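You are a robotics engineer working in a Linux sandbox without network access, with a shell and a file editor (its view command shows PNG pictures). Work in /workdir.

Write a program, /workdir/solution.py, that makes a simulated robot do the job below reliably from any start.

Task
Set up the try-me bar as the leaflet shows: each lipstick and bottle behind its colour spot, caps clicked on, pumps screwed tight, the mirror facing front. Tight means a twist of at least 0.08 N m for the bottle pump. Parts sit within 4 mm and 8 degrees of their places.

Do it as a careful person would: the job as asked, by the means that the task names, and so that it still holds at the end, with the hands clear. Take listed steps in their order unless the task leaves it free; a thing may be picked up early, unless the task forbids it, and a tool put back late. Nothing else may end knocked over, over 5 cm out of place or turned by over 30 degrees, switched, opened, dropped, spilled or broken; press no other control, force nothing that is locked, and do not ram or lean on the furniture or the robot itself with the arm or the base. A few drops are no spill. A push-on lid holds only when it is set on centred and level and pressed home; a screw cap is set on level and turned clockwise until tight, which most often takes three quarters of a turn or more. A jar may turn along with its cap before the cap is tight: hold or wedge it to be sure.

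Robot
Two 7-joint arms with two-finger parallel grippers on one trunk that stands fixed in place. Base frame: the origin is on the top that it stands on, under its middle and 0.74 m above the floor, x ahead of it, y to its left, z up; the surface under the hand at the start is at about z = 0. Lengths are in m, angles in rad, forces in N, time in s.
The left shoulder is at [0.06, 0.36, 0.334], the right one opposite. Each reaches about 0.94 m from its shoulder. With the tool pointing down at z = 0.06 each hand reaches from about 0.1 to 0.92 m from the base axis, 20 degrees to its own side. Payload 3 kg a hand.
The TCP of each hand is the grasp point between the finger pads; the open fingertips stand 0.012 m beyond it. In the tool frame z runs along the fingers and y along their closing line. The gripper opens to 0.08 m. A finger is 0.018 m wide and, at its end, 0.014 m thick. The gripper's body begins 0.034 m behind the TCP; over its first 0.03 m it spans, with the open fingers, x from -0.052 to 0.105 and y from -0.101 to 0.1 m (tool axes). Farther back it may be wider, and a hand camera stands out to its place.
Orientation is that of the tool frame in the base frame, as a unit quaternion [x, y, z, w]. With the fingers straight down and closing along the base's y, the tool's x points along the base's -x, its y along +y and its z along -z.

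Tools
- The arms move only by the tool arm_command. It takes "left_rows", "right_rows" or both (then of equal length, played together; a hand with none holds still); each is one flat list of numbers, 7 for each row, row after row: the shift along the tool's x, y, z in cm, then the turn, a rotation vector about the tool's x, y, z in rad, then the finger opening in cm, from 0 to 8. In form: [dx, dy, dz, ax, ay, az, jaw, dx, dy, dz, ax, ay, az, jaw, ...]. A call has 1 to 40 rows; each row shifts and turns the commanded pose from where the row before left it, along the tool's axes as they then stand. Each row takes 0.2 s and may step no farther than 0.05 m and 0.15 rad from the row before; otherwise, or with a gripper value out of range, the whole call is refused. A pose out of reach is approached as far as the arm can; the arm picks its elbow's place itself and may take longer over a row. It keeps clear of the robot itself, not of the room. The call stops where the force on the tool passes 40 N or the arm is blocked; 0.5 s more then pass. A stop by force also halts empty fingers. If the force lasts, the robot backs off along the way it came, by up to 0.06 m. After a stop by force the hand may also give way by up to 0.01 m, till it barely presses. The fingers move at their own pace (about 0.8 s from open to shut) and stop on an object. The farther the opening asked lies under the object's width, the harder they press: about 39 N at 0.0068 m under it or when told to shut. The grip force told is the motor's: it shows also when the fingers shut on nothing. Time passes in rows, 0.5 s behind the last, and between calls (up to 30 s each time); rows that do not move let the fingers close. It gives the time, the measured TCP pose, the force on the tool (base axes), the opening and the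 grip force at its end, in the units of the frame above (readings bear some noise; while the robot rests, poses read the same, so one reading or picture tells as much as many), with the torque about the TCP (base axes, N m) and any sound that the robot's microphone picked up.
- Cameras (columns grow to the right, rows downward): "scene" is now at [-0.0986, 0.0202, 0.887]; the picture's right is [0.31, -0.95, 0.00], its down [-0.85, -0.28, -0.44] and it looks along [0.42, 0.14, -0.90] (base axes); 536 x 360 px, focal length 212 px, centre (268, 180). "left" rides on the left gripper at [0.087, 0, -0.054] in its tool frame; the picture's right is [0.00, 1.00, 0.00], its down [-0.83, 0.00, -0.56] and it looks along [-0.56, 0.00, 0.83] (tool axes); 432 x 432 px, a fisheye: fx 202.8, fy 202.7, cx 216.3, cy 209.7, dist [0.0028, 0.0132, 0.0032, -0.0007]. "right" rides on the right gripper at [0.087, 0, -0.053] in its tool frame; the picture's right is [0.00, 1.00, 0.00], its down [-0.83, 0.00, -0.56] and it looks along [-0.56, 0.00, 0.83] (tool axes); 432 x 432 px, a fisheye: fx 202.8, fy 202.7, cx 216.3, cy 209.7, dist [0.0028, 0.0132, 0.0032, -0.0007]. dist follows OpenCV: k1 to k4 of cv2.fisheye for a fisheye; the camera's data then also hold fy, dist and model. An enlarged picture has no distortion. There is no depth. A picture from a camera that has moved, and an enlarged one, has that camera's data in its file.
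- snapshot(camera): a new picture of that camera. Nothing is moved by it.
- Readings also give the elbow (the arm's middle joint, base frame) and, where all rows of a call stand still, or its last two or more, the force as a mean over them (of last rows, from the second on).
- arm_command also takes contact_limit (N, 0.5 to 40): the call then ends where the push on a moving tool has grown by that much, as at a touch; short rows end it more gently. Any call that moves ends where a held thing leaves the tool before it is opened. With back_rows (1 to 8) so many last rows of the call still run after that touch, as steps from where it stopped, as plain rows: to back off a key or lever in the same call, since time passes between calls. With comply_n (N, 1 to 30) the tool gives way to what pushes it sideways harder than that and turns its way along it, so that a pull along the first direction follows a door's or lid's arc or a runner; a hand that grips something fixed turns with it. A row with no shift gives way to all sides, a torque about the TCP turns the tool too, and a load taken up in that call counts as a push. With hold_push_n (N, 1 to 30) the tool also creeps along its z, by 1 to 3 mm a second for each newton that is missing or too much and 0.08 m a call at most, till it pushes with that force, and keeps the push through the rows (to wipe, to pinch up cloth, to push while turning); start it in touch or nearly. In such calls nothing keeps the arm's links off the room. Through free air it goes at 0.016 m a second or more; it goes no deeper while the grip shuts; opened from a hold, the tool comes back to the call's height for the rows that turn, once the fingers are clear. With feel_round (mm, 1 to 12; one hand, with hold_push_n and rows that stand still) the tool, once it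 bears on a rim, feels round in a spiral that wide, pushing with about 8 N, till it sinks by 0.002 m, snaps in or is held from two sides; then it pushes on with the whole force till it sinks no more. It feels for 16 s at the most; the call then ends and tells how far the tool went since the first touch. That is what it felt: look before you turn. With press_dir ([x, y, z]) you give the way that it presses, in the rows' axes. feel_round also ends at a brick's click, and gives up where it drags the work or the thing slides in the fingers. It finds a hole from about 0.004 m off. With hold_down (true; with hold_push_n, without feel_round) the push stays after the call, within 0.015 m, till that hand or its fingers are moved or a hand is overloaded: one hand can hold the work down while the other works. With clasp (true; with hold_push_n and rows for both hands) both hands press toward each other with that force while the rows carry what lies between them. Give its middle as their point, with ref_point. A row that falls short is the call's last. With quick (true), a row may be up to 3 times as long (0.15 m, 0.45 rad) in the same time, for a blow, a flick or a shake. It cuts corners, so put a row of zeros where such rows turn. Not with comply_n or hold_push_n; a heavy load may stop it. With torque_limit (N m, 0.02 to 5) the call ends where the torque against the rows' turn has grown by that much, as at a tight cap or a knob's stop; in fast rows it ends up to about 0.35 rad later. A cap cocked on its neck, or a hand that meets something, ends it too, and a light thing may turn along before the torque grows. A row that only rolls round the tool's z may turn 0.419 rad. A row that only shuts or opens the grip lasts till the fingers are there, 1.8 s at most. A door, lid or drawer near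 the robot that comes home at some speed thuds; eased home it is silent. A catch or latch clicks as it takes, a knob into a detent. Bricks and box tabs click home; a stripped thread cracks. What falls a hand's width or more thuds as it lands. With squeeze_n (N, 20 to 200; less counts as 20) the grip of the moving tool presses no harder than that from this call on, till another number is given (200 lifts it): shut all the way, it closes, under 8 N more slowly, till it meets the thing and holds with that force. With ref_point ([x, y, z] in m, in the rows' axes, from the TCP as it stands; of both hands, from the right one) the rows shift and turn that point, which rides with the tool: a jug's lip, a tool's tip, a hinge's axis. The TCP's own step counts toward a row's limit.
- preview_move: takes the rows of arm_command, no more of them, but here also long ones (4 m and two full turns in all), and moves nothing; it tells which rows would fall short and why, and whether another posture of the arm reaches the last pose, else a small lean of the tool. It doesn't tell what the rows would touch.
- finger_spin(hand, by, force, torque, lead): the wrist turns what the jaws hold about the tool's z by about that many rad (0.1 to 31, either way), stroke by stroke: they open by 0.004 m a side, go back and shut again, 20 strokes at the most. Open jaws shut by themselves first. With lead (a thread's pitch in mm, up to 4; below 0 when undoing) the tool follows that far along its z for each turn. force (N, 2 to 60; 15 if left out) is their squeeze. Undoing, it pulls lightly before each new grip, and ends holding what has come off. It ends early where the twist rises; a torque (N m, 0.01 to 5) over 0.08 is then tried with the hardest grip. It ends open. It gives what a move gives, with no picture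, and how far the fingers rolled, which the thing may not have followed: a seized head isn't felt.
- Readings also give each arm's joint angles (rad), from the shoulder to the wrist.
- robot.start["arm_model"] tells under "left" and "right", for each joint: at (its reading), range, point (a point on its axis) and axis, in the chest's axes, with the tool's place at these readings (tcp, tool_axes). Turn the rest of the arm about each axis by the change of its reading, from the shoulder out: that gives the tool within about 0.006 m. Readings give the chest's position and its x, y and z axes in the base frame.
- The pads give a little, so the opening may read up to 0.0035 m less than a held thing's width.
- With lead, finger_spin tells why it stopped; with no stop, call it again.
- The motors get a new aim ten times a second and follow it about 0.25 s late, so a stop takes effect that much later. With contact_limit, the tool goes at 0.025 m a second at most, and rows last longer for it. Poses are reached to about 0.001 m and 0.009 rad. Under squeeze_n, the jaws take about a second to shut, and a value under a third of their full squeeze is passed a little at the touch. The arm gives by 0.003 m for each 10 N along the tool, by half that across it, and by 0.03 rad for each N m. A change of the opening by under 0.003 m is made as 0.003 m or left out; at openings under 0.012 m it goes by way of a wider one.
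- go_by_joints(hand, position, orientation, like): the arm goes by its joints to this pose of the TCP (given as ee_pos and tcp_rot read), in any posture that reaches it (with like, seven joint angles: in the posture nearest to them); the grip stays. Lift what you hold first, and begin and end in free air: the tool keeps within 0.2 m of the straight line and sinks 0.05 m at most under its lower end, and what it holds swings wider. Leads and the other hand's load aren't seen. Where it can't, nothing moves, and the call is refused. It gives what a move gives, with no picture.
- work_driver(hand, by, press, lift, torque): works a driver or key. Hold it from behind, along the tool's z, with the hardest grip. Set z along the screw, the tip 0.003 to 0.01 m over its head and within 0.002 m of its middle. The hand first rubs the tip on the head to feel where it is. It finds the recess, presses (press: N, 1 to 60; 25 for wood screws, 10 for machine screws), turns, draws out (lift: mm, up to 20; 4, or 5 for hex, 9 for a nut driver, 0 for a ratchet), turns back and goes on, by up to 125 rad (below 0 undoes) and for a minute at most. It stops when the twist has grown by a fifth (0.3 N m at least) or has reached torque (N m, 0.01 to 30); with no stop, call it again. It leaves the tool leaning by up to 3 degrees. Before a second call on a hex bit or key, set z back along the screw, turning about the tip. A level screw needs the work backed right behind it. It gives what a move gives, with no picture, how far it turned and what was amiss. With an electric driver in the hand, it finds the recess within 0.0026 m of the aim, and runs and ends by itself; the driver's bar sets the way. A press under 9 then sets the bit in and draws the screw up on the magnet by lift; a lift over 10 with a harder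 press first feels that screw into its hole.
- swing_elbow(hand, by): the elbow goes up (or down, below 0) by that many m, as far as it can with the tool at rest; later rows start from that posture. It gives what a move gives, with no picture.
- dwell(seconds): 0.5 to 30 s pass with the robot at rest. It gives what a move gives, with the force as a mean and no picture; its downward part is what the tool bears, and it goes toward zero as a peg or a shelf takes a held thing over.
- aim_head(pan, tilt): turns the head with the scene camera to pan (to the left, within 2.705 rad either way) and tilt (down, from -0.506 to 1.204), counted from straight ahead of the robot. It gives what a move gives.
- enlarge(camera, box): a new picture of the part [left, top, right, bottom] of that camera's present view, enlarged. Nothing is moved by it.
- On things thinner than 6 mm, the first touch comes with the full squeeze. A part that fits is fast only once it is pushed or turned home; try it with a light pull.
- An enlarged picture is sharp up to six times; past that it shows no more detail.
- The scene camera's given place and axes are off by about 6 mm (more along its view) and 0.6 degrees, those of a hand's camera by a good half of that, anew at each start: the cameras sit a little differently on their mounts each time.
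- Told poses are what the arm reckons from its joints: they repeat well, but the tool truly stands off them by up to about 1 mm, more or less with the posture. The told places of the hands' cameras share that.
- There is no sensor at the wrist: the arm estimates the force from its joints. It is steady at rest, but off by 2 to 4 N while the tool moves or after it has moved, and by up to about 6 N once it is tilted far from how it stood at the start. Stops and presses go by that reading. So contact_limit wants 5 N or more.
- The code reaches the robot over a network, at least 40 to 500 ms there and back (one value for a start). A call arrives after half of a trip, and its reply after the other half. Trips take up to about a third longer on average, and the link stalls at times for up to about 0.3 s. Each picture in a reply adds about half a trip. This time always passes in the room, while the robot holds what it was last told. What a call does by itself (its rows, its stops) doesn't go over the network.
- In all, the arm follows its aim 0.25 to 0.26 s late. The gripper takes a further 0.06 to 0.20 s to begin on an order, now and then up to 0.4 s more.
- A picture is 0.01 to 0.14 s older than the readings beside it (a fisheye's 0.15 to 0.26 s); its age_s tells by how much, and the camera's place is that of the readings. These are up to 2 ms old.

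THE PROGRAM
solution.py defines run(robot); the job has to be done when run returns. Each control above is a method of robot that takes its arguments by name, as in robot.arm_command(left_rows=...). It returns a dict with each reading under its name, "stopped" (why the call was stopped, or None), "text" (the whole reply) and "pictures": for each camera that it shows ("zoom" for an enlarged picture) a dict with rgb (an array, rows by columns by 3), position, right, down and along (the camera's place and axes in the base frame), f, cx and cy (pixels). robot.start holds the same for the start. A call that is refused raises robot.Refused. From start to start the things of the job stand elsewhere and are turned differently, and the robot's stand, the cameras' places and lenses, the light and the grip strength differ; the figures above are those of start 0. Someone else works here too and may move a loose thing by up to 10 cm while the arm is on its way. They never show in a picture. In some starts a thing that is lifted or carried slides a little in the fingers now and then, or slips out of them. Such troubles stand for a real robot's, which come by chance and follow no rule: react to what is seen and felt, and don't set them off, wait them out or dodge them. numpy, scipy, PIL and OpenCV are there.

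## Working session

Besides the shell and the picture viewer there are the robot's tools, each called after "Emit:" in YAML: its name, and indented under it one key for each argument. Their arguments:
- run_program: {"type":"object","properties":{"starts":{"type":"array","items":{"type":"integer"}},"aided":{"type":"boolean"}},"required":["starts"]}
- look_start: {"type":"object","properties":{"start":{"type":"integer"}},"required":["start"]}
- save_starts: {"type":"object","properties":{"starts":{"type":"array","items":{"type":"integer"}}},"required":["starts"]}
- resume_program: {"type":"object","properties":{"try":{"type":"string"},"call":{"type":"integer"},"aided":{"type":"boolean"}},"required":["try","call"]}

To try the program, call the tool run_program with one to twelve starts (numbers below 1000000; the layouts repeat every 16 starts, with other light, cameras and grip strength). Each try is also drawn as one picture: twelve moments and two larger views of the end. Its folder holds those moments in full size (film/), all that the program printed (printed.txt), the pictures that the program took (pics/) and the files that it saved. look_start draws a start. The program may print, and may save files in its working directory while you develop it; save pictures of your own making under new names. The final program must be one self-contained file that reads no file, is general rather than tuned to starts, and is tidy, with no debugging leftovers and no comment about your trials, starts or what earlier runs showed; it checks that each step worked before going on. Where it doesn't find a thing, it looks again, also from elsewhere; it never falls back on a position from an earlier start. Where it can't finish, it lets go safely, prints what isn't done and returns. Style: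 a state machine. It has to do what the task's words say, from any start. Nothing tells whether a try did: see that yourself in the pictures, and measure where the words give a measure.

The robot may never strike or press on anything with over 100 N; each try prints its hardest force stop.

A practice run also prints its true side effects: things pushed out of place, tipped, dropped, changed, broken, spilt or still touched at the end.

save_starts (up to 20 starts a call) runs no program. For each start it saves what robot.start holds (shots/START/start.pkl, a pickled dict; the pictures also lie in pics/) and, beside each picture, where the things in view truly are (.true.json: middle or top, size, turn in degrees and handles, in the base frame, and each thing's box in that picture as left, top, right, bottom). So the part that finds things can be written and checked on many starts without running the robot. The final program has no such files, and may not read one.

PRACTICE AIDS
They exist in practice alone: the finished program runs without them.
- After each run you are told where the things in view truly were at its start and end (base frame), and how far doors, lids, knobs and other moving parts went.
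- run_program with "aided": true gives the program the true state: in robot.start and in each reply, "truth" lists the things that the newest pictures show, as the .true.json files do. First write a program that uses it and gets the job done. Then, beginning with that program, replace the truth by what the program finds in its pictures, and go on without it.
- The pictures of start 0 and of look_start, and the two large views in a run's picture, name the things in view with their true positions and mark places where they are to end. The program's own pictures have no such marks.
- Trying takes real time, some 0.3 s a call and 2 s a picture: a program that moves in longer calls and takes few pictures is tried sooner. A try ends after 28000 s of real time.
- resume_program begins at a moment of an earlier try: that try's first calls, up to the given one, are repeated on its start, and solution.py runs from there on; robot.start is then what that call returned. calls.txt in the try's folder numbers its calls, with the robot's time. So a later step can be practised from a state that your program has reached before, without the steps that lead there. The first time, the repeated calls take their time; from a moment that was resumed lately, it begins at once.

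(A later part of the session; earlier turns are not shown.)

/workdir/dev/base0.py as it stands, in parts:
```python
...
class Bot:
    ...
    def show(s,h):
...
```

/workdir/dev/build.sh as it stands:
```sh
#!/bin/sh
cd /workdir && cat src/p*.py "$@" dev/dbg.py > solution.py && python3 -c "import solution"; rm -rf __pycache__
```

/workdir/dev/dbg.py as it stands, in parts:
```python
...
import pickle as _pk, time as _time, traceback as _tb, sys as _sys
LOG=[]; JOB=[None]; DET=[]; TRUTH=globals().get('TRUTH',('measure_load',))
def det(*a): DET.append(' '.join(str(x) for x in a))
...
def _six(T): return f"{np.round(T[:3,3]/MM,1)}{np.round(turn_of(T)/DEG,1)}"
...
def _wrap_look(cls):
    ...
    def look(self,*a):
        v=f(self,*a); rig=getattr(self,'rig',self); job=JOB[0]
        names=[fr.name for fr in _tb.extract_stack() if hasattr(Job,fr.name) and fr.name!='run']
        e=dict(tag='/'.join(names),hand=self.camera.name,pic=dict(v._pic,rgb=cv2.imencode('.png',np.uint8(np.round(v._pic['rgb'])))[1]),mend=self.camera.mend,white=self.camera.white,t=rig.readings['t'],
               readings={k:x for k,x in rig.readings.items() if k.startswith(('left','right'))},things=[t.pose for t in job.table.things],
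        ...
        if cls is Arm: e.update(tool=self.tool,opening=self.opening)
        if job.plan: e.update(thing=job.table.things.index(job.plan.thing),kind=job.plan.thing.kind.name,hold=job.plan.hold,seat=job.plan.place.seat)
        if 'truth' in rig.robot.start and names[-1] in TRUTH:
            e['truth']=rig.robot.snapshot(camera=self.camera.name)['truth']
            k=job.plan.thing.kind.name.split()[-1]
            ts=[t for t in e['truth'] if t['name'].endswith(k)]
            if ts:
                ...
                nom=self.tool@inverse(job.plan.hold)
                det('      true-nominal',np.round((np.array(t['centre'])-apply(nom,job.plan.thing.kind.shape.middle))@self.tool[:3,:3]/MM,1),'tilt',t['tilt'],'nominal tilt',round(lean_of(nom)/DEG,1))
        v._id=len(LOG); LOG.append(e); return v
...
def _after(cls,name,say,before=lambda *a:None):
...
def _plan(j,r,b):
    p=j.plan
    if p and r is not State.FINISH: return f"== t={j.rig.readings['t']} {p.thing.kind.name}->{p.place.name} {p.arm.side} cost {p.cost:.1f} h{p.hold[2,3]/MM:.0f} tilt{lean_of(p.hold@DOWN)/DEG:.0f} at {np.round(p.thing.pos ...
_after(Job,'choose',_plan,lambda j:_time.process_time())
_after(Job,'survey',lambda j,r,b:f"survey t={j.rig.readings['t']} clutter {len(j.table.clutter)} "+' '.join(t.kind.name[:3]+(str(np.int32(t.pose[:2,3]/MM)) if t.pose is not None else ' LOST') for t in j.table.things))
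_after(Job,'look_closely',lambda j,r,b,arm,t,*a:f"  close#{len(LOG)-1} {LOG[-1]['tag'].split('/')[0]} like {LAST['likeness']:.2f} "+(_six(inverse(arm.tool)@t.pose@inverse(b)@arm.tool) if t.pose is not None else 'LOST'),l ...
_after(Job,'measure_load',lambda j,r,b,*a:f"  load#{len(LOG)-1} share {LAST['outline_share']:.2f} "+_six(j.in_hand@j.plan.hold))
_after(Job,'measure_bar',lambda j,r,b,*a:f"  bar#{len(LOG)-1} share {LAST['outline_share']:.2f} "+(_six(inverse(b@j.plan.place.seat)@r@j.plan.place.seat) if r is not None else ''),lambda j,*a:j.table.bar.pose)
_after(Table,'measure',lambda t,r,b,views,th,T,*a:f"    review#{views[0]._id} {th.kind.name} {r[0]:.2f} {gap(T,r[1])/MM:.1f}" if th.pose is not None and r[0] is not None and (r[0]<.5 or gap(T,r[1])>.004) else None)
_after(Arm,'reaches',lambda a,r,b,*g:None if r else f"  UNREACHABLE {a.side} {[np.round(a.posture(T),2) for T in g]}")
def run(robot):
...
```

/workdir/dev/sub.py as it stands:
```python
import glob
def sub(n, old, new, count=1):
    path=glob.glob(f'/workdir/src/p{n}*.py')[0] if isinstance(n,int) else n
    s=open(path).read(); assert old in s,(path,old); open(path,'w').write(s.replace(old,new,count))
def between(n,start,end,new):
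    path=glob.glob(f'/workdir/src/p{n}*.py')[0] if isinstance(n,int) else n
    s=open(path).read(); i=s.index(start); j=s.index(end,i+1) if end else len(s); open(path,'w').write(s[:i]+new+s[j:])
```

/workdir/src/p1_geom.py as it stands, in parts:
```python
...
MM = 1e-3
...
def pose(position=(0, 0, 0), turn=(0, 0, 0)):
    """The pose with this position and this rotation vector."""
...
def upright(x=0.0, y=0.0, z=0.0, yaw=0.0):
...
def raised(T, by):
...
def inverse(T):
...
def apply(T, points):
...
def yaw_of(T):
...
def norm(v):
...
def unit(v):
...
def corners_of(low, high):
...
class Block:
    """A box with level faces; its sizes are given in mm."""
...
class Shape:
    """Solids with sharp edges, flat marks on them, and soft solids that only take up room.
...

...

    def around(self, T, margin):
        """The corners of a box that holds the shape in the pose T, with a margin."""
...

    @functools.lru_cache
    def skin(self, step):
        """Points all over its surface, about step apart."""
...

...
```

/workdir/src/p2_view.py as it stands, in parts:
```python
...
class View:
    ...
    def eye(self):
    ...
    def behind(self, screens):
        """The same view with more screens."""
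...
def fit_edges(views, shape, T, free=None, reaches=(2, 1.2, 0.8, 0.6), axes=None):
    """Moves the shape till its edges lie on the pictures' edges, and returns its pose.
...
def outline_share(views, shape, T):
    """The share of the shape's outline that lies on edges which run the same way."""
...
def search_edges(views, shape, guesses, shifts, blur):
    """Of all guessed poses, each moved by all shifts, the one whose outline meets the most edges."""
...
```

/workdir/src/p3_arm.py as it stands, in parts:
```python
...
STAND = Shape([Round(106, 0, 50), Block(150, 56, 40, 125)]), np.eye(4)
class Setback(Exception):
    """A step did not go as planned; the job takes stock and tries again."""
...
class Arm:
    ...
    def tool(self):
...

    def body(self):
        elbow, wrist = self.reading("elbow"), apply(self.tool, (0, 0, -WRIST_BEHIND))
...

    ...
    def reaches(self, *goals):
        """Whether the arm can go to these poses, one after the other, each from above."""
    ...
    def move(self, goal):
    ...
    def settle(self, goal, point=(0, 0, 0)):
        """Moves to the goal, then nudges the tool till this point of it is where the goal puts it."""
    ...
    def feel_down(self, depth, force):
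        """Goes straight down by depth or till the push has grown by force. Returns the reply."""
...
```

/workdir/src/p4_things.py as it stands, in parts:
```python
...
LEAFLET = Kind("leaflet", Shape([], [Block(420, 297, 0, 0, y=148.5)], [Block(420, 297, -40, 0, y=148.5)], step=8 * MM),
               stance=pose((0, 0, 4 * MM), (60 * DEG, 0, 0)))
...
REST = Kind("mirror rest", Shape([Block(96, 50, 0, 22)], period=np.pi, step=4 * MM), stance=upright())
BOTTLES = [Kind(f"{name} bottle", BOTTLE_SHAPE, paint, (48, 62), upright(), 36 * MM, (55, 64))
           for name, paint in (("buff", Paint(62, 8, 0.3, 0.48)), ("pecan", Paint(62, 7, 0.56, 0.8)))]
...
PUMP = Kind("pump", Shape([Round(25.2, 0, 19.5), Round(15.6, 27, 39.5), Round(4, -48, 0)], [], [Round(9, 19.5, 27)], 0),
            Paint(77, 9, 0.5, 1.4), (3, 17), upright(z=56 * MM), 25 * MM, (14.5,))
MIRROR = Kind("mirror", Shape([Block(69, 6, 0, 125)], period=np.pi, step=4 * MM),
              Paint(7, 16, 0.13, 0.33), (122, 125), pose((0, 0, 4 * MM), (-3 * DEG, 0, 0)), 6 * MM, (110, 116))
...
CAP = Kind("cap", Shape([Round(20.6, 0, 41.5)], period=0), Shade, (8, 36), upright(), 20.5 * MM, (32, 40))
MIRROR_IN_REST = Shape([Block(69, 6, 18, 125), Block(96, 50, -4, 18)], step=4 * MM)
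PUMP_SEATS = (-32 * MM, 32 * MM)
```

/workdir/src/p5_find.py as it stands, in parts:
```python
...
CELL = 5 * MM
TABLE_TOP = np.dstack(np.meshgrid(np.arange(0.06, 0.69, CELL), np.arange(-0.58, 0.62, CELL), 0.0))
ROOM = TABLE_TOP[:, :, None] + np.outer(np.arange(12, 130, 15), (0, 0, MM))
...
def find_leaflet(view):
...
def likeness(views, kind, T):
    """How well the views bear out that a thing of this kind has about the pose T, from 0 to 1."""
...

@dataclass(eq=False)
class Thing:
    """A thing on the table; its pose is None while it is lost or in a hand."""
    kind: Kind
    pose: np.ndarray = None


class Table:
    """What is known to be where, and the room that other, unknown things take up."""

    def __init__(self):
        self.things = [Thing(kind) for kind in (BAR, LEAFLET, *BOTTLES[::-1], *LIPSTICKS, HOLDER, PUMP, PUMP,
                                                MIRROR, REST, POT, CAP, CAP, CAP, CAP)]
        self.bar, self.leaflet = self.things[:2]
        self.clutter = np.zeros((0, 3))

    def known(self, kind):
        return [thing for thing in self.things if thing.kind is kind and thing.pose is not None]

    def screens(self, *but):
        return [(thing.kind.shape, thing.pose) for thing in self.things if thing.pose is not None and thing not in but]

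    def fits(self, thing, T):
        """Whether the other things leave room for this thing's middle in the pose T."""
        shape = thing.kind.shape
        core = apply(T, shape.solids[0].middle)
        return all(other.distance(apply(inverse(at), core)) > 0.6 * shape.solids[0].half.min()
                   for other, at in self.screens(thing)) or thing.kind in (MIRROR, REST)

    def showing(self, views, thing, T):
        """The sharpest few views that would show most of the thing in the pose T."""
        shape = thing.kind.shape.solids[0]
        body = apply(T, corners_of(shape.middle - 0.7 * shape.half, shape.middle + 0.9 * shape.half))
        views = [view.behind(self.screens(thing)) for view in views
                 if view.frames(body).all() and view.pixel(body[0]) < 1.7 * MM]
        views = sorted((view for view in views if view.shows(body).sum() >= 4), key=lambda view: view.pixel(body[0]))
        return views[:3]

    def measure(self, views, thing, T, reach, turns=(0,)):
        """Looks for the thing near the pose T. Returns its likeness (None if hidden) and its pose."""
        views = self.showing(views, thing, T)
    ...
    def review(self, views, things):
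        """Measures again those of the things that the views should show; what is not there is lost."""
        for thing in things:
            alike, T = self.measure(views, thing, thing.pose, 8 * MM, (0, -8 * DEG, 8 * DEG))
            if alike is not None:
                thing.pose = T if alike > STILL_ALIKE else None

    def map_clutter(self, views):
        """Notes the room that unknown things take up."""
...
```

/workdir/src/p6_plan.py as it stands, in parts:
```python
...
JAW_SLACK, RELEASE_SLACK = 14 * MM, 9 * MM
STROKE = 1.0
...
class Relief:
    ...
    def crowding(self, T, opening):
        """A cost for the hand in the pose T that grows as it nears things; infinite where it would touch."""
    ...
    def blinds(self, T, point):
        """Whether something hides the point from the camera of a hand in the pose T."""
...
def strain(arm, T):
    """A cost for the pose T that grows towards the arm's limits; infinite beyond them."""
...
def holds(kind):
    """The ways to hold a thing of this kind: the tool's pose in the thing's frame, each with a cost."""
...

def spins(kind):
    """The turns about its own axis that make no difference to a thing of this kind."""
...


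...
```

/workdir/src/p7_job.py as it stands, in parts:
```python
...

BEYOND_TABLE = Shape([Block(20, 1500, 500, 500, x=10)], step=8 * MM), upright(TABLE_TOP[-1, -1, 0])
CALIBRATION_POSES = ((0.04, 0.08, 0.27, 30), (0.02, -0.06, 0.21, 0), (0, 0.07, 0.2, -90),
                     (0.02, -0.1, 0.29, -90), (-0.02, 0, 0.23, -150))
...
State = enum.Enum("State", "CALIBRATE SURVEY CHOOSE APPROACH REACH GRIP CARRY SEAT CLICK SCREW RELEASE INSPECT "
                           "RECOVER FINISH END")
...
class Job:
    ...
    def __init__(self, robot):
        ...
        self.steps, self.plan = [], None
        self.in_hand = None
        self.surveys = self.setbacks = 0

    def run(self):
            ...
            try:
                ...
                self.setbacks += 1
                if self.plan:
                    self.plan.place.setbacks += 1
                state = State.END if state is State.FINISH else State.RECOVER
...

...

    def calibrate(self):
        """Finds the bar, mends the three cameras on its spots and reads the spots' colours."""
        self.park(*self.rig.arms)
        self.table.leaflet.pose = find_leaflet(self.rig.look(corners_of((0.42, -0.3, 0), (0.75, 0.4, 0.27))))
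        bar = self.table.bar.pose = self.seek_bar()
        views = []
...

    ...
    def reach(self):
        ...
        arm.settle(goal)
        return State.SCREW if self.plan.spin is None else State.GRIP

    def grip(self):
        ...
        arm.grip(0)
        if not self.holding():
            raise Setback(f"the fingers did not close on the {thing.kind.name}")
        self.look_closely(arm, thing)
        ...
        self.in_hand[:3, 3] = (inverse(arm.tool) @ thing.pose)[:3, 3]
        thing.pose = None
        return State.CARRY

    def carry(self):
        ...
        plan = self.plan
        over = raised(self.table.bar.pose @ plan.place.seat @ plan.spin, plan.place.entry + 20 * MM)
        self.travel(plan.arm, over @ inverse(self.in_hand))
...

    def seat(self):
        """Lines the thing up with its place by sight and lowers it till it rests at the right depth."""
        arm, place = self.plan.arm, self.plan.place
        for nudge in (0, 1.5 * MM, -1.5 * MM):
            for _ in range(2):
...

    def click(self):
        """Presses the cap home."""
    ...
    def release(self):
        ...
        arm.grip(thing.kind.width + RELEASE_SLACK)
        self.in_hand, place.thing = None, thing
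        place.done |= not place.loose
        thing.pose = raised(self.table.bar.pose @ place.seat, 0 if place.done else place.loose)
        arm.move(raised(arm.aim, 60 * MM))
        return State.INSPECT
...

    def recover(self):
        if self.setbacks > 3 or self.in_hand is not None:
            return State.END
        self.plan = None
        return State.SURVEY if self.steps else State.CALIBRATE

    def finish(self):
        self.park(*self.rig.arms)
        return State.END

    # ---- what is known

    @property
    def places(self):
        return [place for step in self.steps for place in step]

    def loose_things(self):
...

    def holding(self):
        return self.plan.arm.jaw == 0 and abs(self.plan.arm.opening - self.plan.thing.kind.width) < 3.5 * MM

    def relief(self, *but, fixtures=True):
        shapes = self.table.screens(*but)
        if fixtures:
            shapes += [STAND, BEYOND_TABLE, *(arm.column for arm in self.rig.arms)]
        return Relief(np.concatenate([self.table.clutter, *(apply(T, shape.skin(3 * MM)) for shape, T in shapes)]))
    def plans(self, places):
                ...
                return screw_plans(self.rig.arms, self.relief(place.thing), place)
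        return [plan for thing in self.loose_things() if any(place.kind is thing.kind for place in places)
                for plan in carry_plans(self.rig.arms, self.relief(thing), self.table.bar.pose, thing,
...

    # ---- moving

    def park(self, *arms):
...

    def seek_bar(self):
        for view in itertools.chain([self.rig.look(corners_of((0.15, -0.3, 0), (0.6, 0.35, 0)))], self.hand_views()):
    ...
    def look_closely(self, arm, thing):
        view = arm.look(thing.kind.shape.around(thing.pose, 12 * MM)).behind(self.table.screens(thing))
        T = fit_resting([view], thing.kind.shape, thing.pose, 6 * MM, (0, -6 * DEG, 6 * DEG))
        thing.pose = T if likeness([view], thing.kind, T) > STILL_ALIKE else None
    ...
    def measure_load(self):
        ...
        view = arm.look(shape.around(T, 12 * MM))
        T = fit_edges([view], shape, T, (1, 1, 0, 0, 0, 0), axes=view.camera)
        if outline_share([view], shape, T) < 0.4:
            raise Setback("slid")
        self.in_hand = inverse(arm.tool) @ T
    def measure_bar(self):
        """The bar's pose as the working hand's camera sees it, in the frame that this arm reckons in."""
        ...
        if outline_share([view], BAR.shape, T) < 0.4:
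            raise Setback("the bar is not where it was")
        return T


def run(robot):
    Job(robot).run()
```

```bash
cd /workdir && grep -v "'by'" runs/015_start6/detail.txt | cut -c1-200 | sed -n '/mirror->/,$p'; echo; grep -v "'by'" runs/015_start1/detail.txt | cut -c1-200 | tail -32; echo;  grep -E "^==|^survey|PRINT|UNREACH|review" runs/015_start0/detail.txt | cut -c1-330
```

```text
== t=681.1 mirror->mirror left cost 2.2 h110 tilt0 at [391. 484.] cpu 0.1
  close#72 reach like 1.19 [-0.6 -0.5  0. ][0.  0.  0.5]
    t=694.7 l {'contact': 8} p=[395.4 485.8 113.1] F=[0.0, 0.9, -0.2] o=20.0/0.0  
  close#73 grip like 1.09 [-1.  -0.9  0. ][-0.   0.   0.2]
      true-nominal [ 1.  -0.3  0. ] tilt 0 nominal tilt 0.3
  load#74 share 0.59 [-0.6 -0.8  0.3][-0.  0. -0.]
  bar#75 share 0.68 [ 0.7 -0.4 -0.6][ 0.   0.  -0.2]
      true-nominal [ 0.8  0.1 -0.7] tilt 0 nominal tilt 0.3
  load#76 share 0.60 [-0.7 -0.7  0.2][-0.  0. -0.]
  bar#77 share 0.75 [ 0.9 -0.4 -0.4][ 0.   0.  -0.2]
    t=716.1 l {'contact': 6} p=[440.9  48.8 119.8] F=[0.0, 1.9, 0.5] o=5.7/43.2 TOUCH 
  close#78 inspect like 1.00 [1. 0. 0.][-0.  -0.   0.6]
== t=718.8 petal lipstick->petal lipstick left cost 3.1 h41 tilt0 at [355. 326.] cpu 0.2
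    review#79 coral lipstick 0.47 0.6
    review#79 petal lipstick 0.19 2.8
PRINT approach: the petal lipstick is no longer where it was
survey t=779.7 clutter 13846 bar[381  72] lea[545 121] pec[410 124] buf[396 190] rub[482 341] cor[302 305] pet[354 327] plu[228 252] pum[ 353 -217] pum[397 190] pum[411 126] mir[439  49] mir[389 484] 
== t=779.7 petal lipstick->petal lipstick left cost 5.2 h41 tilt0 at [354. 327.] cpu 0.2
    review#93 petal lipstick 0.39 3.3
  close#94 reach like 0.99 [ 1.9 -0.1  0. ][-0.   0.   3.9]
    t=800.0 l {'contact': 8} p=[354.6 325.9  40.5] F=[1.0, 1.1, 1.1] o=33.8/0.1  
  close#95 grip like 0.91 [ 0.5 -1.1 -0. ][ 0.  -0.   1.4]
      true-nominal [ 0.  -0.4 -0.1] tilt 1 nominal tilt 0.4
  load#96 share 0.68 [ 0.7 -1.3  0. ][-0. -0.  0.]
  bar#97 share 0.73 [0.7 0.2 0.5][ 0.   0.  -0.1]
      true-nominal [ 0.2 -0.2  0.6] tilt 1 nominal tilt 0.4
  load#98 share 0.61 [ 1.1 -1.3  0.3][-0.  0.  0.]
  bar#99 share 0.74 [ 0.6 -0.2  0.7][ 0.   0.  -0.1]
    t=820.5 l {'contact': 6} p=[362.3  35.5  57.5] F=[0.1, 1.3, 0.1] o=19.1/42.9 TOUCH 
  close#100 inspect like 0.82 [-0.  -0.6 -0. ][ 0.   0.  -2.8]
== t=823.1 ruby lipstick->ruby lipstick left cost 7.4 h41 tilt12 at [484. 340.] cpu 0.1
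    review#101 ruby lipstick 0.50 5.7
  close#102 reach like 0.80 [6.6 0.1 1.4][ 0.  -0.  -0.1]
  close#103 reach like 0.89 [ 0.4 -0.3  0.1][-0.1  0.   0.3]
    t=841.5 l {'contact': 8} p=[482.9 339.5  41.4] F=[0.6, 1.1, -0.1] o=32.9/0.1  
  close#104 grip like 0.90 [ 0.3 -1.6  0.1][ 0.1  0.  -0.5]
      true-nominal [0.7 0.8 1. ] tilt 0 nominal tilt 0.2
  load#105 share 0.26 [ 0.9 -1.1  0.5][-0.  0.  0.]
PRINT seat: slid
PRINT Not done: ruby lipstick, coral lipstick, plum lipstick, cap of the ruby lipstick, cap of the coral lipstick, cap of the petal lipstick, cap of the plum lipstick

    t=215.0 r {'contact': 6} p=[401.4 147.4  65.1] F=[-1.3, -2.8, 2.4] o=35.8/37.7 TOUCH 
  close#32 inspect like 1.17 [ 0.8 -0.4 -0. ][ 0.  -0.   0.2]
== t=218.2 buff bottle->buff bottle right cost 17.0 h64 tilt36 at [ 355. -249.] cpu 0.1
  close#34 reach like 1.25 [ 0.5 -0.3  0.4][ 0. -0. -0.]
    t=236.6 r {'contact': 8} p=[ 355.2 -248.7   63. ] F=[-0.4, -1.6, 4.3] o=49.9/0.0  
  close#35 grip like 1.23 [ 0.1 -1.2  0.1][-0.2  0.   0.3]
      true-nominal [-2.4  0.7  2.5] tilt 0 nominal tilt 0.2
  load#36 share 0.51 [ 0.6 -0.4  0.3][-0. -0. -0.]
  bar#37 share 0.62 [-0.8 -1.1 -0.7][0.  0.  0.3]
      true-nominal [-2.4  0.6  2.6] tilt 0 nominal tilt 0.2
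  load#38 share 0.53 [ 0.6 -0.5  0.3][ 0. -0. -0.]
  bar#39 share 0.63 [-0.8 -1.  -0.5][0.  0.  0.5]
    t=264.8 r {'contact': 6} p=[392.9 214.1  96.6] F=[1.3, -2.2, 2.3] o=35.5/38.2 TOUCH 
    t=266.4 r {'contact': 9} p=[393.3 214.   96.6] F=[1.4, -1.7, 2.9] o=35.5/38.2 TOUCH 
      true-nominal [-2.6 -0.3  3.4] tilt 1 nominal tilt 0.1
  load#40 share 0.54 [ 0.7 -0.7  0.4][ 0. -0. -0.]
  bar#41 share 0.61 [-0.6 -1.1 -0.3][0.  0.  0.4]
      true-nominal [-2.3  0.1  3. ] tilt 1 nominal tilt 0.1
  load#42 share 0.53 [ 0.9 -0.5  0.5][ 0. -0. -0.]
  bar#43 share 0.64 [-0.6 -1.1 -0.4][0.  0.  0.4]
    t=280.7 r {'contact': 6} p=[393.8 213.3  78. ] F=[0.1, -2.2, 3.4] o=35.5/37.7 TOUCH 
    t=282.4 r {'contact': 9} p=[393.6 213.5  77.9] F=[-0.7, -1.2, 3.7] o=35.5/37.5 TOUCH 
      true-nominal [-2.5 -0.1  2.5] tilt 1 nominal tilt 0.5
  load#44 share 0.42 [ 1.3 -1.   0.8][ 0. -0. -0.]
  bar#45 share 0.62 [-1.1 -0.9 -0.2][0.  0.  0.5]
      true-nominal [-2.5 -0.   2.1] tilt 1 nominal tilt 0.5
  load#46 share 0.43 [ 1.2 -0.6  0.7][ 0. -0. -0.]
  bar#47 share 0.62 [-0.9 -0.9 -0.4][0.  0.  0.5]
    t=298.1 r {'contact': 6} p=[393.7 215.7  98.1] F=[0.0, -0.1, 2.5] o=35.5/37.6 TOUCH 
    t=299.6 r {'contact': 9} p=[393.7 215.9  98.3] F=[-0.5, -0.8, 2.8] o=35.5/38.3 TOUCH 
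PRINT seat: the buff bottle does not go down into its place
PRINT Not done: buff bottle, pump of the buff bottle, pump of the pecan bottle, swab pot, mirror, ruby lipstick, coral lipstick, petal lipstick, plum lipstick, cap of the ruby lipstick, cap of the cor

survey t=140.4 clutter 8496 bar[368  37] lea[492 126] pec[ 318 -178] buf[ 541 -147] rub[452 268] cor[332 216] pet[385 258] plu[251 234] pum[ 206 -177] pum[ 223 -205] pum[ 184 -154] mir[411 467] mir[411 467] swa[ 608 -158] cap[214  54] cap[246 109] cap[248 -28] cap[184 -29]
== t=140.4 pecan bottle->pecan bottle left cost 1.5 h55 tilt0 at [ 319. -178.] cpu 0.2
== t=237.9 buff bottle->buff bottle left cost 37.4 h64 tilt24 at [ 541. -148.] cpu 0.0
== t=292.7 pump->pump of the buff bottle left cost 7.3 h14 tilt0 at [ 184. -154.] cpu 0.2
== t=370.4 pump->pump of the buff bottle left cost 5.2 h14 tilt0 at [416. 144.] cpu 0.2
  UNREACHABLE left [array([ 0.59, -1.29, -1.99]), array([ 0.45, -0.67,  1.37])]
PRINT choose: the pump is not in sight, or not in reach
    review#60 pump holder 0.47 4.9
survey t=593.1 clutter 8496 bar[368  37] lea[492 126] pec[410  79] buf[416 145] rub[452 268] cor[332 215] pet[384 257] plu[250 234] pum[ 208 -178] pum[ 223 -205] pum[416 146] mir[411 468] mir[411 468] swa[ 607 -158] cap[214  56] cap[246 109] cap[250 -26] cap[184 -28]
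  UNREACHABLE left [array([ 0.59, -1.29, -1.99]), array([ 0.45, -0.67,  1.37])]
PRINT choose: the pump is not in sight, or not in reach
    review#73 ruby lipstick 0.48 0.8
    review#73 pump holder 0.74 6.6
    review#73 mirror rest 0.57 5.0
    review#73 cap 0.52 6.2
survey t=668.2 clutter 8496 bar[368  37] lea[492 126] pec[410  79] buf[416 145] rub[452 269] cor[333 217] pet[383 258] plu[250 234] pum[ 202 -178] pum[ 223 -205] pum[416 146] mir[410 467] mir[415 470] swa[ 607 -158] cap[211  53] cap[244 108] cap[253 -31] cap[184 -28]
  UNREACHABLE left [array([ 0.59, -1.29, -1.47]), array([ 0.45, -0.67,  1.37])]
PRINT choose: the pump is not in sight, or not in reach
    review#86 ruby lipstick 0.49 0.6
    review#86 pump holder 0.47 6.4
    review#86 cap 0.53 6.2
    review#86 cap 0.61 5.8
survey t=739.6 clutter 8496 bar[368  37] lea[492 126] pec[410  79] buf[416 145] rub[452 268] cor[333 217] pet[387 259] plu[250 234] pum[ 208 -181] pum[ 223 -205] pum[416 146] mir[410 467] mir[415 470] swa[ 608 -158] cap[217  56] cap[246 110] cap[250 -26] cap[184 -29]
== t=739.6 swab pot->swab pot left cost 31.5 h51 tilt36 at [ 608. -158.] cpu 0.3
== t=801.2 mirror->mirror left cost 2.3 h110 tilt0 at [411. 467.] cpu 0.1
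    review#106 mirror rest 0.84 4.5
== t=855.9 plum lipstick->plum lipstick right cost 1.5 h41 tilt0 at [251. 235.] cpu 0.2
    review#114 plum lipstick 0.45 6.2
== t=921.0 coral lipstick->coral lipstick left cost 8.6 h41 tilt12 at [334. 216.] cpu 0.2
    review#123 ruby lipstick 0.42 0.3
    review#123 coral lipstick 0.24 8.2
    review#123 petal lipstick 0.47 3.5
    review#123 cap 0.78 4.0
PRINT approach: the coral lipstick is no longer where it was
PRINT Not done: pump of the pecan bottle, ruby lipstick, coral lipstick, petal lipstick, cap of the ruby lipstick, cap of the coral lipstick, cap of the petal lipstick, cap of the plum lipstick
```

```bash
cd /workdir && python3 dev/log.py "015_start1:[34,35,36,37];015_start6:[95,96,104,105,79];015_start0:[123,114,106]" 4 1
```

```text
(no output)
```

View /workdir/v/a.png

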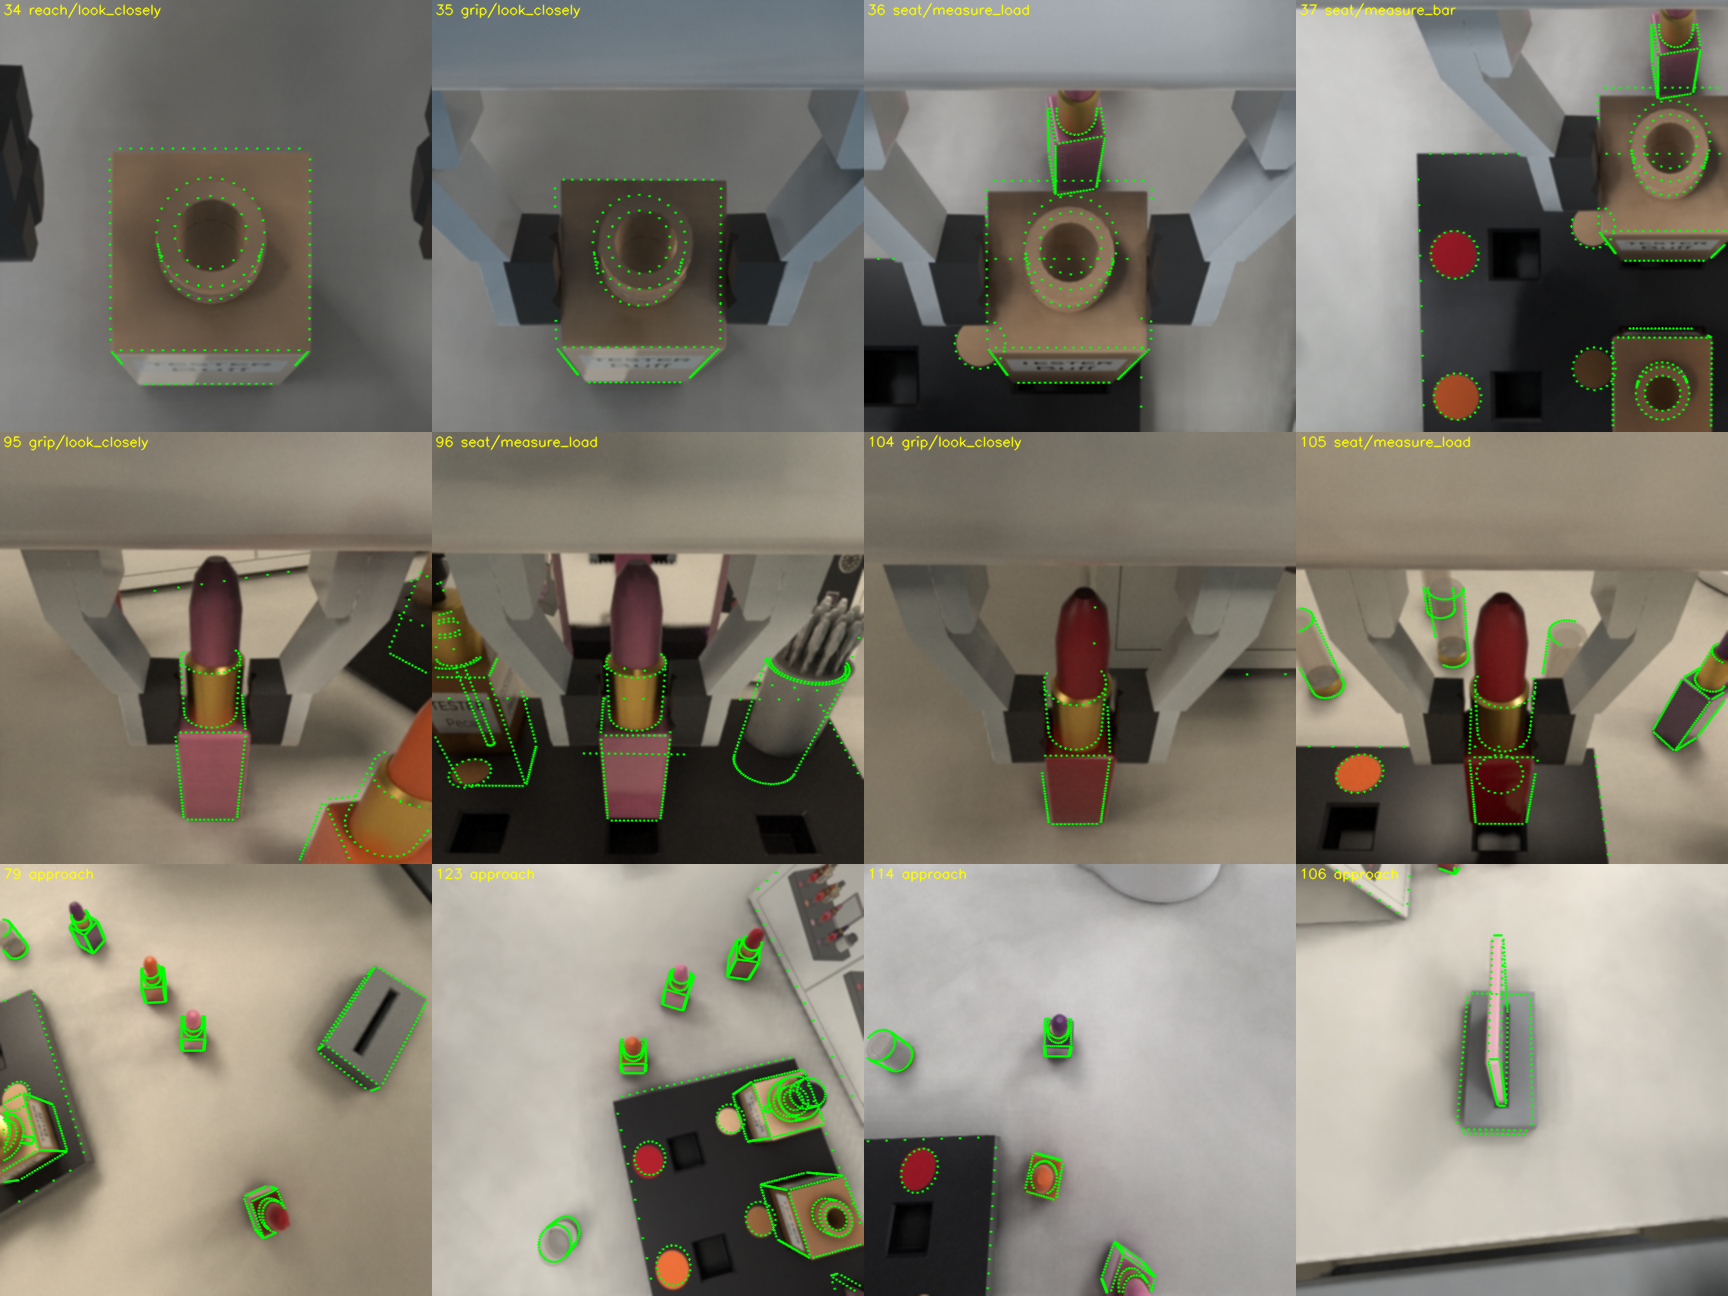

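```bash
cd /workdir/dev && python3 - <<'E'
from sub import *
sub(4,'(14.5,)','(14.5, 17.5)')
sub(4,'(55, 64)','(54, 60)')
sub(4,'MIRROR_IN_REST =','WALL = Shape([], [Block(0, 200, 0, 0, y=y) for y in range(-400, 500, 200)], [Block(20, 1500, 500, 500, x=10)], step=8 * MM)\nMIRROR_IN_REST =')
sub(5,'np.arange(0.06, 0.69, CELL)','np.arange(0.06, 0.72, CELL)')
sub(5,'''def calibrate(''','''def find_wall(view, leaflet):
    """The pose of the wall, from its foot line; if that does not show, it may be right behind the leaflet."""
    nearest, view = upright(LEAFLET.shape.around(leaflet, 0)[:, 0].max()), view.behind([(LEAFLET.shape, leaflet)])
    T = search_edges([view], WALL, [nearest], np.outer(np.arange(-5, 100), (2 * MM, 0, 0)), 2 * MM)
    T = fit_edges([view], WALL, T, (1, 0, 0, 0, 0, 1), (4, 3))
    return T @ upright(-6 * MM) if outline_share([view], WALL, T) > 0.5 else nearest


def calibrate(''')
between(6,'@dataclass\nclass Plan',None,'''@dataclass
class Plan:
    """How a thing gets to the pose goal, where it enters from the height entry; hold is the tool's pose
    in the thing's frame. With no goal it is screwed tight where it is; with no place it is only put aside."""
    cost: float
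    arm: Arm
    thing: Thing
    hold: np.ndarray
    goal: np.ndarray = None
    entry: float = 0.0
    place: Place = None


def pick_cost(arm, relief, thing, hold):
    T = thing.pose @ hold
    cost = strain(arm, T)
    if cost < np.inf:
        cost += relief.crowding(T, thing.kind.width + JAW_SLACK) + 3 * relief.blinds(T, raised(thing.pose, 8 * MM)[:3, 3])
    return cost


def put_cost(arm, relief, kind, goal, hold):
    """Like pick_cost; the camera is best kept in front, where the bar's spots show."""
    cost = strain(arm, goal @ hold)
    if cost < np.inf:
        cost += relief.crowding(goal @ hold, kind.width + RELEASE_SLACK) + 3 * (1 + hold[1, 0])
    return cost


def cheapest(cost, options):
    return min(((cost(option), option) for option in options), key=lambda pair: pair[0])


def carry_plans(arms, relief, thing, goal, place=None):
    """The best plan for each arm and each hold."""
    kind = thing.kind
    for arm, (hold, awkward) in itertools.product(arms, holds(kind)):
        picking, taken = cheapest(lambda spin: pick_cost(arm, relief, thing, spin @ hold), spins(kind))
        if picking < np.inf:
            putting, given = cheapest(lambda spin: put_cost(arm, relief, kind, goal, spin @ hold), spins(kind))
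            yield Plan(awkward + picking + putting, arm, thing, taken @ hold, goal @ given @ inverse(taken),
                       place.entry if place else 0.0, place)


def screw_plans(arms, relief, place):
    """The plans to grip a pump that sits on its bottle, with room for the strokes."""
    hold, _ = holds(PUMP)[0]
    for arm, spin in itertools.product(arms, spins(PUMP)):
        sweep = [place.thing.pose @ spin @ upright(yaw=-share * STROKE) @ hold for share in np.linspace(-0.2, 1.6, 7)]
        cost = np.mean([strain(arm, T) + relief.crowding(T, PUMP.width + JAW_SLACK) for T in sweep])
        yield Plan(cost, arm, place.thing, spin @ hold, place=place)
''')
sub(6,'def spins(kind)','@functools.lru_cache\ndef spins(kind)')
between(7,'BEYOND_TABLE','CALIBRATION_POSES','')
sub(7,"[STAND, BEYOND_TABLE,","[STAND, (WALL, self.wall),")
sub(7,"self.in_hand = None\n        self.surveys","self.in_hand = self.origin = self.wall = None\n        self.surveys")
s=open('../src/p7_job.py').read()
s=s.replace('''        self.park(*self.rig.arms)
        self.table.leaflet.pose = find_leaflet(self.rig.look(corners_of((0.42, -0.3, 0), (0.75, 0.4, 0.27))))
''','        self.find_backdrop()\n')
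open('../src/p7_job.py','w').write(s)
sub(7,'''    def seek_bar''','''    def find_backdrop(self):
        self.park(*self.rig.arms)
        view = self.rig.look(corners_of((0.42, -0.3, 0), (0.75, 0.4, 0.27)))
        self.table.leaflet.pose = find_leaflet(view)
        self.wall = find_wall(view, self.table.leaflet.pose)

    def seek_bar''')
sub(7,'self.plan.spin is None else','self.plan.goal is None else')
sub(7,"        thing.pose = None\n        return State.CARRY","        self.origin, thing.pose = thing.pose, None\n        return State.CARRY")
sub(7,"self.table.bar.pose @ plan.place.seat @ plan.spin, plan.place.entry + 20 * MM)","plan.goal, plan.entry + 20 * MM)")
between(7,'''        arm, place = self.plan.arm, self.plan.place
        for nudge''','    def click','''        arm, place, hover = self.plan.arm, self.plan.place, self.plan.entry + 5 * MM
        for nudge in (0, 1.2 * MM, -1.2 * MM):
            for _ in range(2):
                self.measure_load()
                goal = (self.measure_bar() if place else np.eye(4)) @ self.plan.goal @ inverse(self.in_hand)
                goal = pose(nudge * unit(goal[:3, 0] * (1, 1, 0))) @ goal
                arm.settle(raised(goal, hover), self.in_hand[:3, 3])
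            for force in (6, 9):
                arm.feel_down(arm.tool[2, 3] - goal[2, 3] + 5 * MM, force)
                short = arm.tool[2, 3] - goal[2, 3] - (place.loose if place else 0)
                if short < (2 if force == 6 else 5) * MM:
                    return State.CLICK if place and place.kind is CAP else State.RELEASE
            arm.move(raised(goal, hover))
        raise Setback(f"the {self.plan.thing.kind.name} does not go down into its place")

''')
between(7,'        self.in_hand, place.thing = None, thing','        arm.move(raised(arm.aim, 60','''        self.in_hand, thing.pose = None, self.plan.goal
        if place:
            place.thing = thing
            place.done |= not place.loose
            thing.pose = raised(self.table.bar.pose @ place.seat, 0 if place.done else place.loose)
''')
between(7,'    def recover','    def finish','''    def recover(self):
        plan, self.plan = self.plan, None
        if self.setbacks > 4:
            return State.END
        if plan and self.in_hand is not None and plan.place and plan.arm.holds(plan.thing.kind.width):
            kind = plan.thing.kind
            self.plan = Plan(0, plan.arm, plan.thing, plan.hold, self.origin, {PUMP: 48 * MM, MIRROR: 18 * MM}.get(kind, 0))
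            return State.CARRY
        if plan:
            self.in_hand = None
            plan.arm.grip(plan.thing.kind.width + JAW_SLACK)
            plan.arm.move(raised(plan.arm.aim, max(0.2 - plan.arm.aim[2, 3], 0)))
        return State.SURVEY if self.steps else State.CALIBRATE

''')
between(7,'    def holding','    def relief','')
sub(7,"if not self.holding():\n            raise Setback(f\"the fingers","if not arm.holds(thing.kind.width):\n            raise Setback(f\"the fingers")
sub(7,"if not self.holding():","if not arm.holds(self.plan.thing.kind.width):")
sub(3,"    def body(self):","""    def holds(self, width):
        return self.jaw == 0 and abs(self.opening - width) < 3.5 * MM

    def body(self):""")
sub(7,"                if self.plan:\n                    self.plan.place.setbacks","                if self.plan and self.plan.place:\n                    self.plan.place.setbacks")
between(7,'        return [plan for thing in self.loose_things() if any','    # ---- moving','''        plans = []
        for thing in self.loose_things():
            own = [place for place in places if place.kind is thing.kind]
            relief = self.relief(thing) if own else None
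            for place in own:
                plans += carry_plans(self.rig.arms, relief, thing, self.table.bar.pose @ place.seat, place)
        return plans

    def first_in_reach(self, plans):
        for plan in sorted((plan for plan in plans if plan.cost < np.inf), key=lambda plan: plan.cost):
            self.park(*(arm for arm in self.rig.arms if arm is not plan.arm))
            if plan.arm.reaches(*(T @ plan.hold for T in (plan.thing.pose, plan.goal) if T is not None)):
                return plan
        return None

''')
sub(7,'''            raise Setback("the bar is not where it was")
        return T''','''            raise Setback("the bar is not where it was")
        return T @ inverse(bar.pose)''')
sub(7,'''        T = fit_edges([view], shape, T, (1, 1, 0, 0, 0, 0), axes=view.camera)
        if outline_share([view], shape, T) < 0.4:
            raise Setback("slid")''','''        T = search_edges([view], shape, [T], np.outer(np.arange(-24, 7), (0, 0, 0.5 * MM)), 0.4 * MM)
        T = fit_edges([view], shape, T, (1, 1, 0, 0, 0, 0), (1.2, 0.8, 0.6), axes=view.camera)
        outline_share([view], shape, T)''')
sub(7,"thing.pose, 6 * MM, (0, -6","thing.pose, 9 * MM, (0, -6")
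between(5,'''        for thing in things:
            alike, T = self.measure''','    def map_clutter','''        for thing in things:
            showing = self.showing(views, thing, thing.pose)
            if showing and likeness(showing, thing.kind, thing.pose) < 0.12:
                thing.pose = None

''')
d='dbg.py'
sub(d,"('measure_load',))","('measure_load','approach','look_closely')); SEEN={}")
sub(d,",seat=job.plan.place.seat)",",goal=job.plan.goal)")
sub(d,"{p.place.name}","{p.place and p.place.name}")
sub(d,"_six(inverse(b@j.plan.place.seat)@r@j.plan.place.seat)","_six(inverse(b@j.plan.place.seat)@r@b@j.plan.place.seat)")
sub(d,"                det('      true-nominal',np.round((np.array(t['centre'])-apply(nom,job.plan.thing.kind.shape.middle))@self.tool[:3,:3]/MM,1)",
 "                if names[-1]=='measure_load': det('      true-nominal (cam,y,up)',np.round((np.array(t['centre'])-apply(nom,job.plan.thing.kind.shape.middle))@upright(yaw=yaw_of(self.tool))[:3,:3]/MM,1)")
sub(d,"            k=job.plan.thing","""            for t in e['truth']:
                c=np.array(t['centre']); old=SEEN.setdefault(t['name'],[np.array(u['centre']) for u in rig.robot.start['truth'] if u['name']==t['name']])
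                if t['foot_top_z'][0]<.009 and all(norm(c-o)>.004 for o in old):
                    if len(old)>=(4 if 'cap' in t['name'] else 2 if t['name']=='bottle pump' else 1): det('  MOVED',t['name'],c,'tilt',t['tilt'],'from',old if len(old)<3 else '','seen at',e['tag'],len(LOG))
                    old.append(c)
            k=job.plan.thing""")
between(d,"_after(Table,'measure'","_after(Arm,'reaches'","")
sub(d,"clutter {len(j.table.clutter)} ","wall {j.wall[0,3]:.3f} ")
sub(d,"def run(robot):\n","""def run(robot):
    pm=robot.preview_move
    class R:
        def __getattr__(s,n): return getattr(robot0,n)
        def preview_move(s,**k):
            r=pm(**k)
            if 'every row is in reach' not in r['text']: det('  PREVIEW',r['text'][:500])
            return r
    robot0=robot; robot=R()
""")
E
./build.sh
```

```text
(no output)
```

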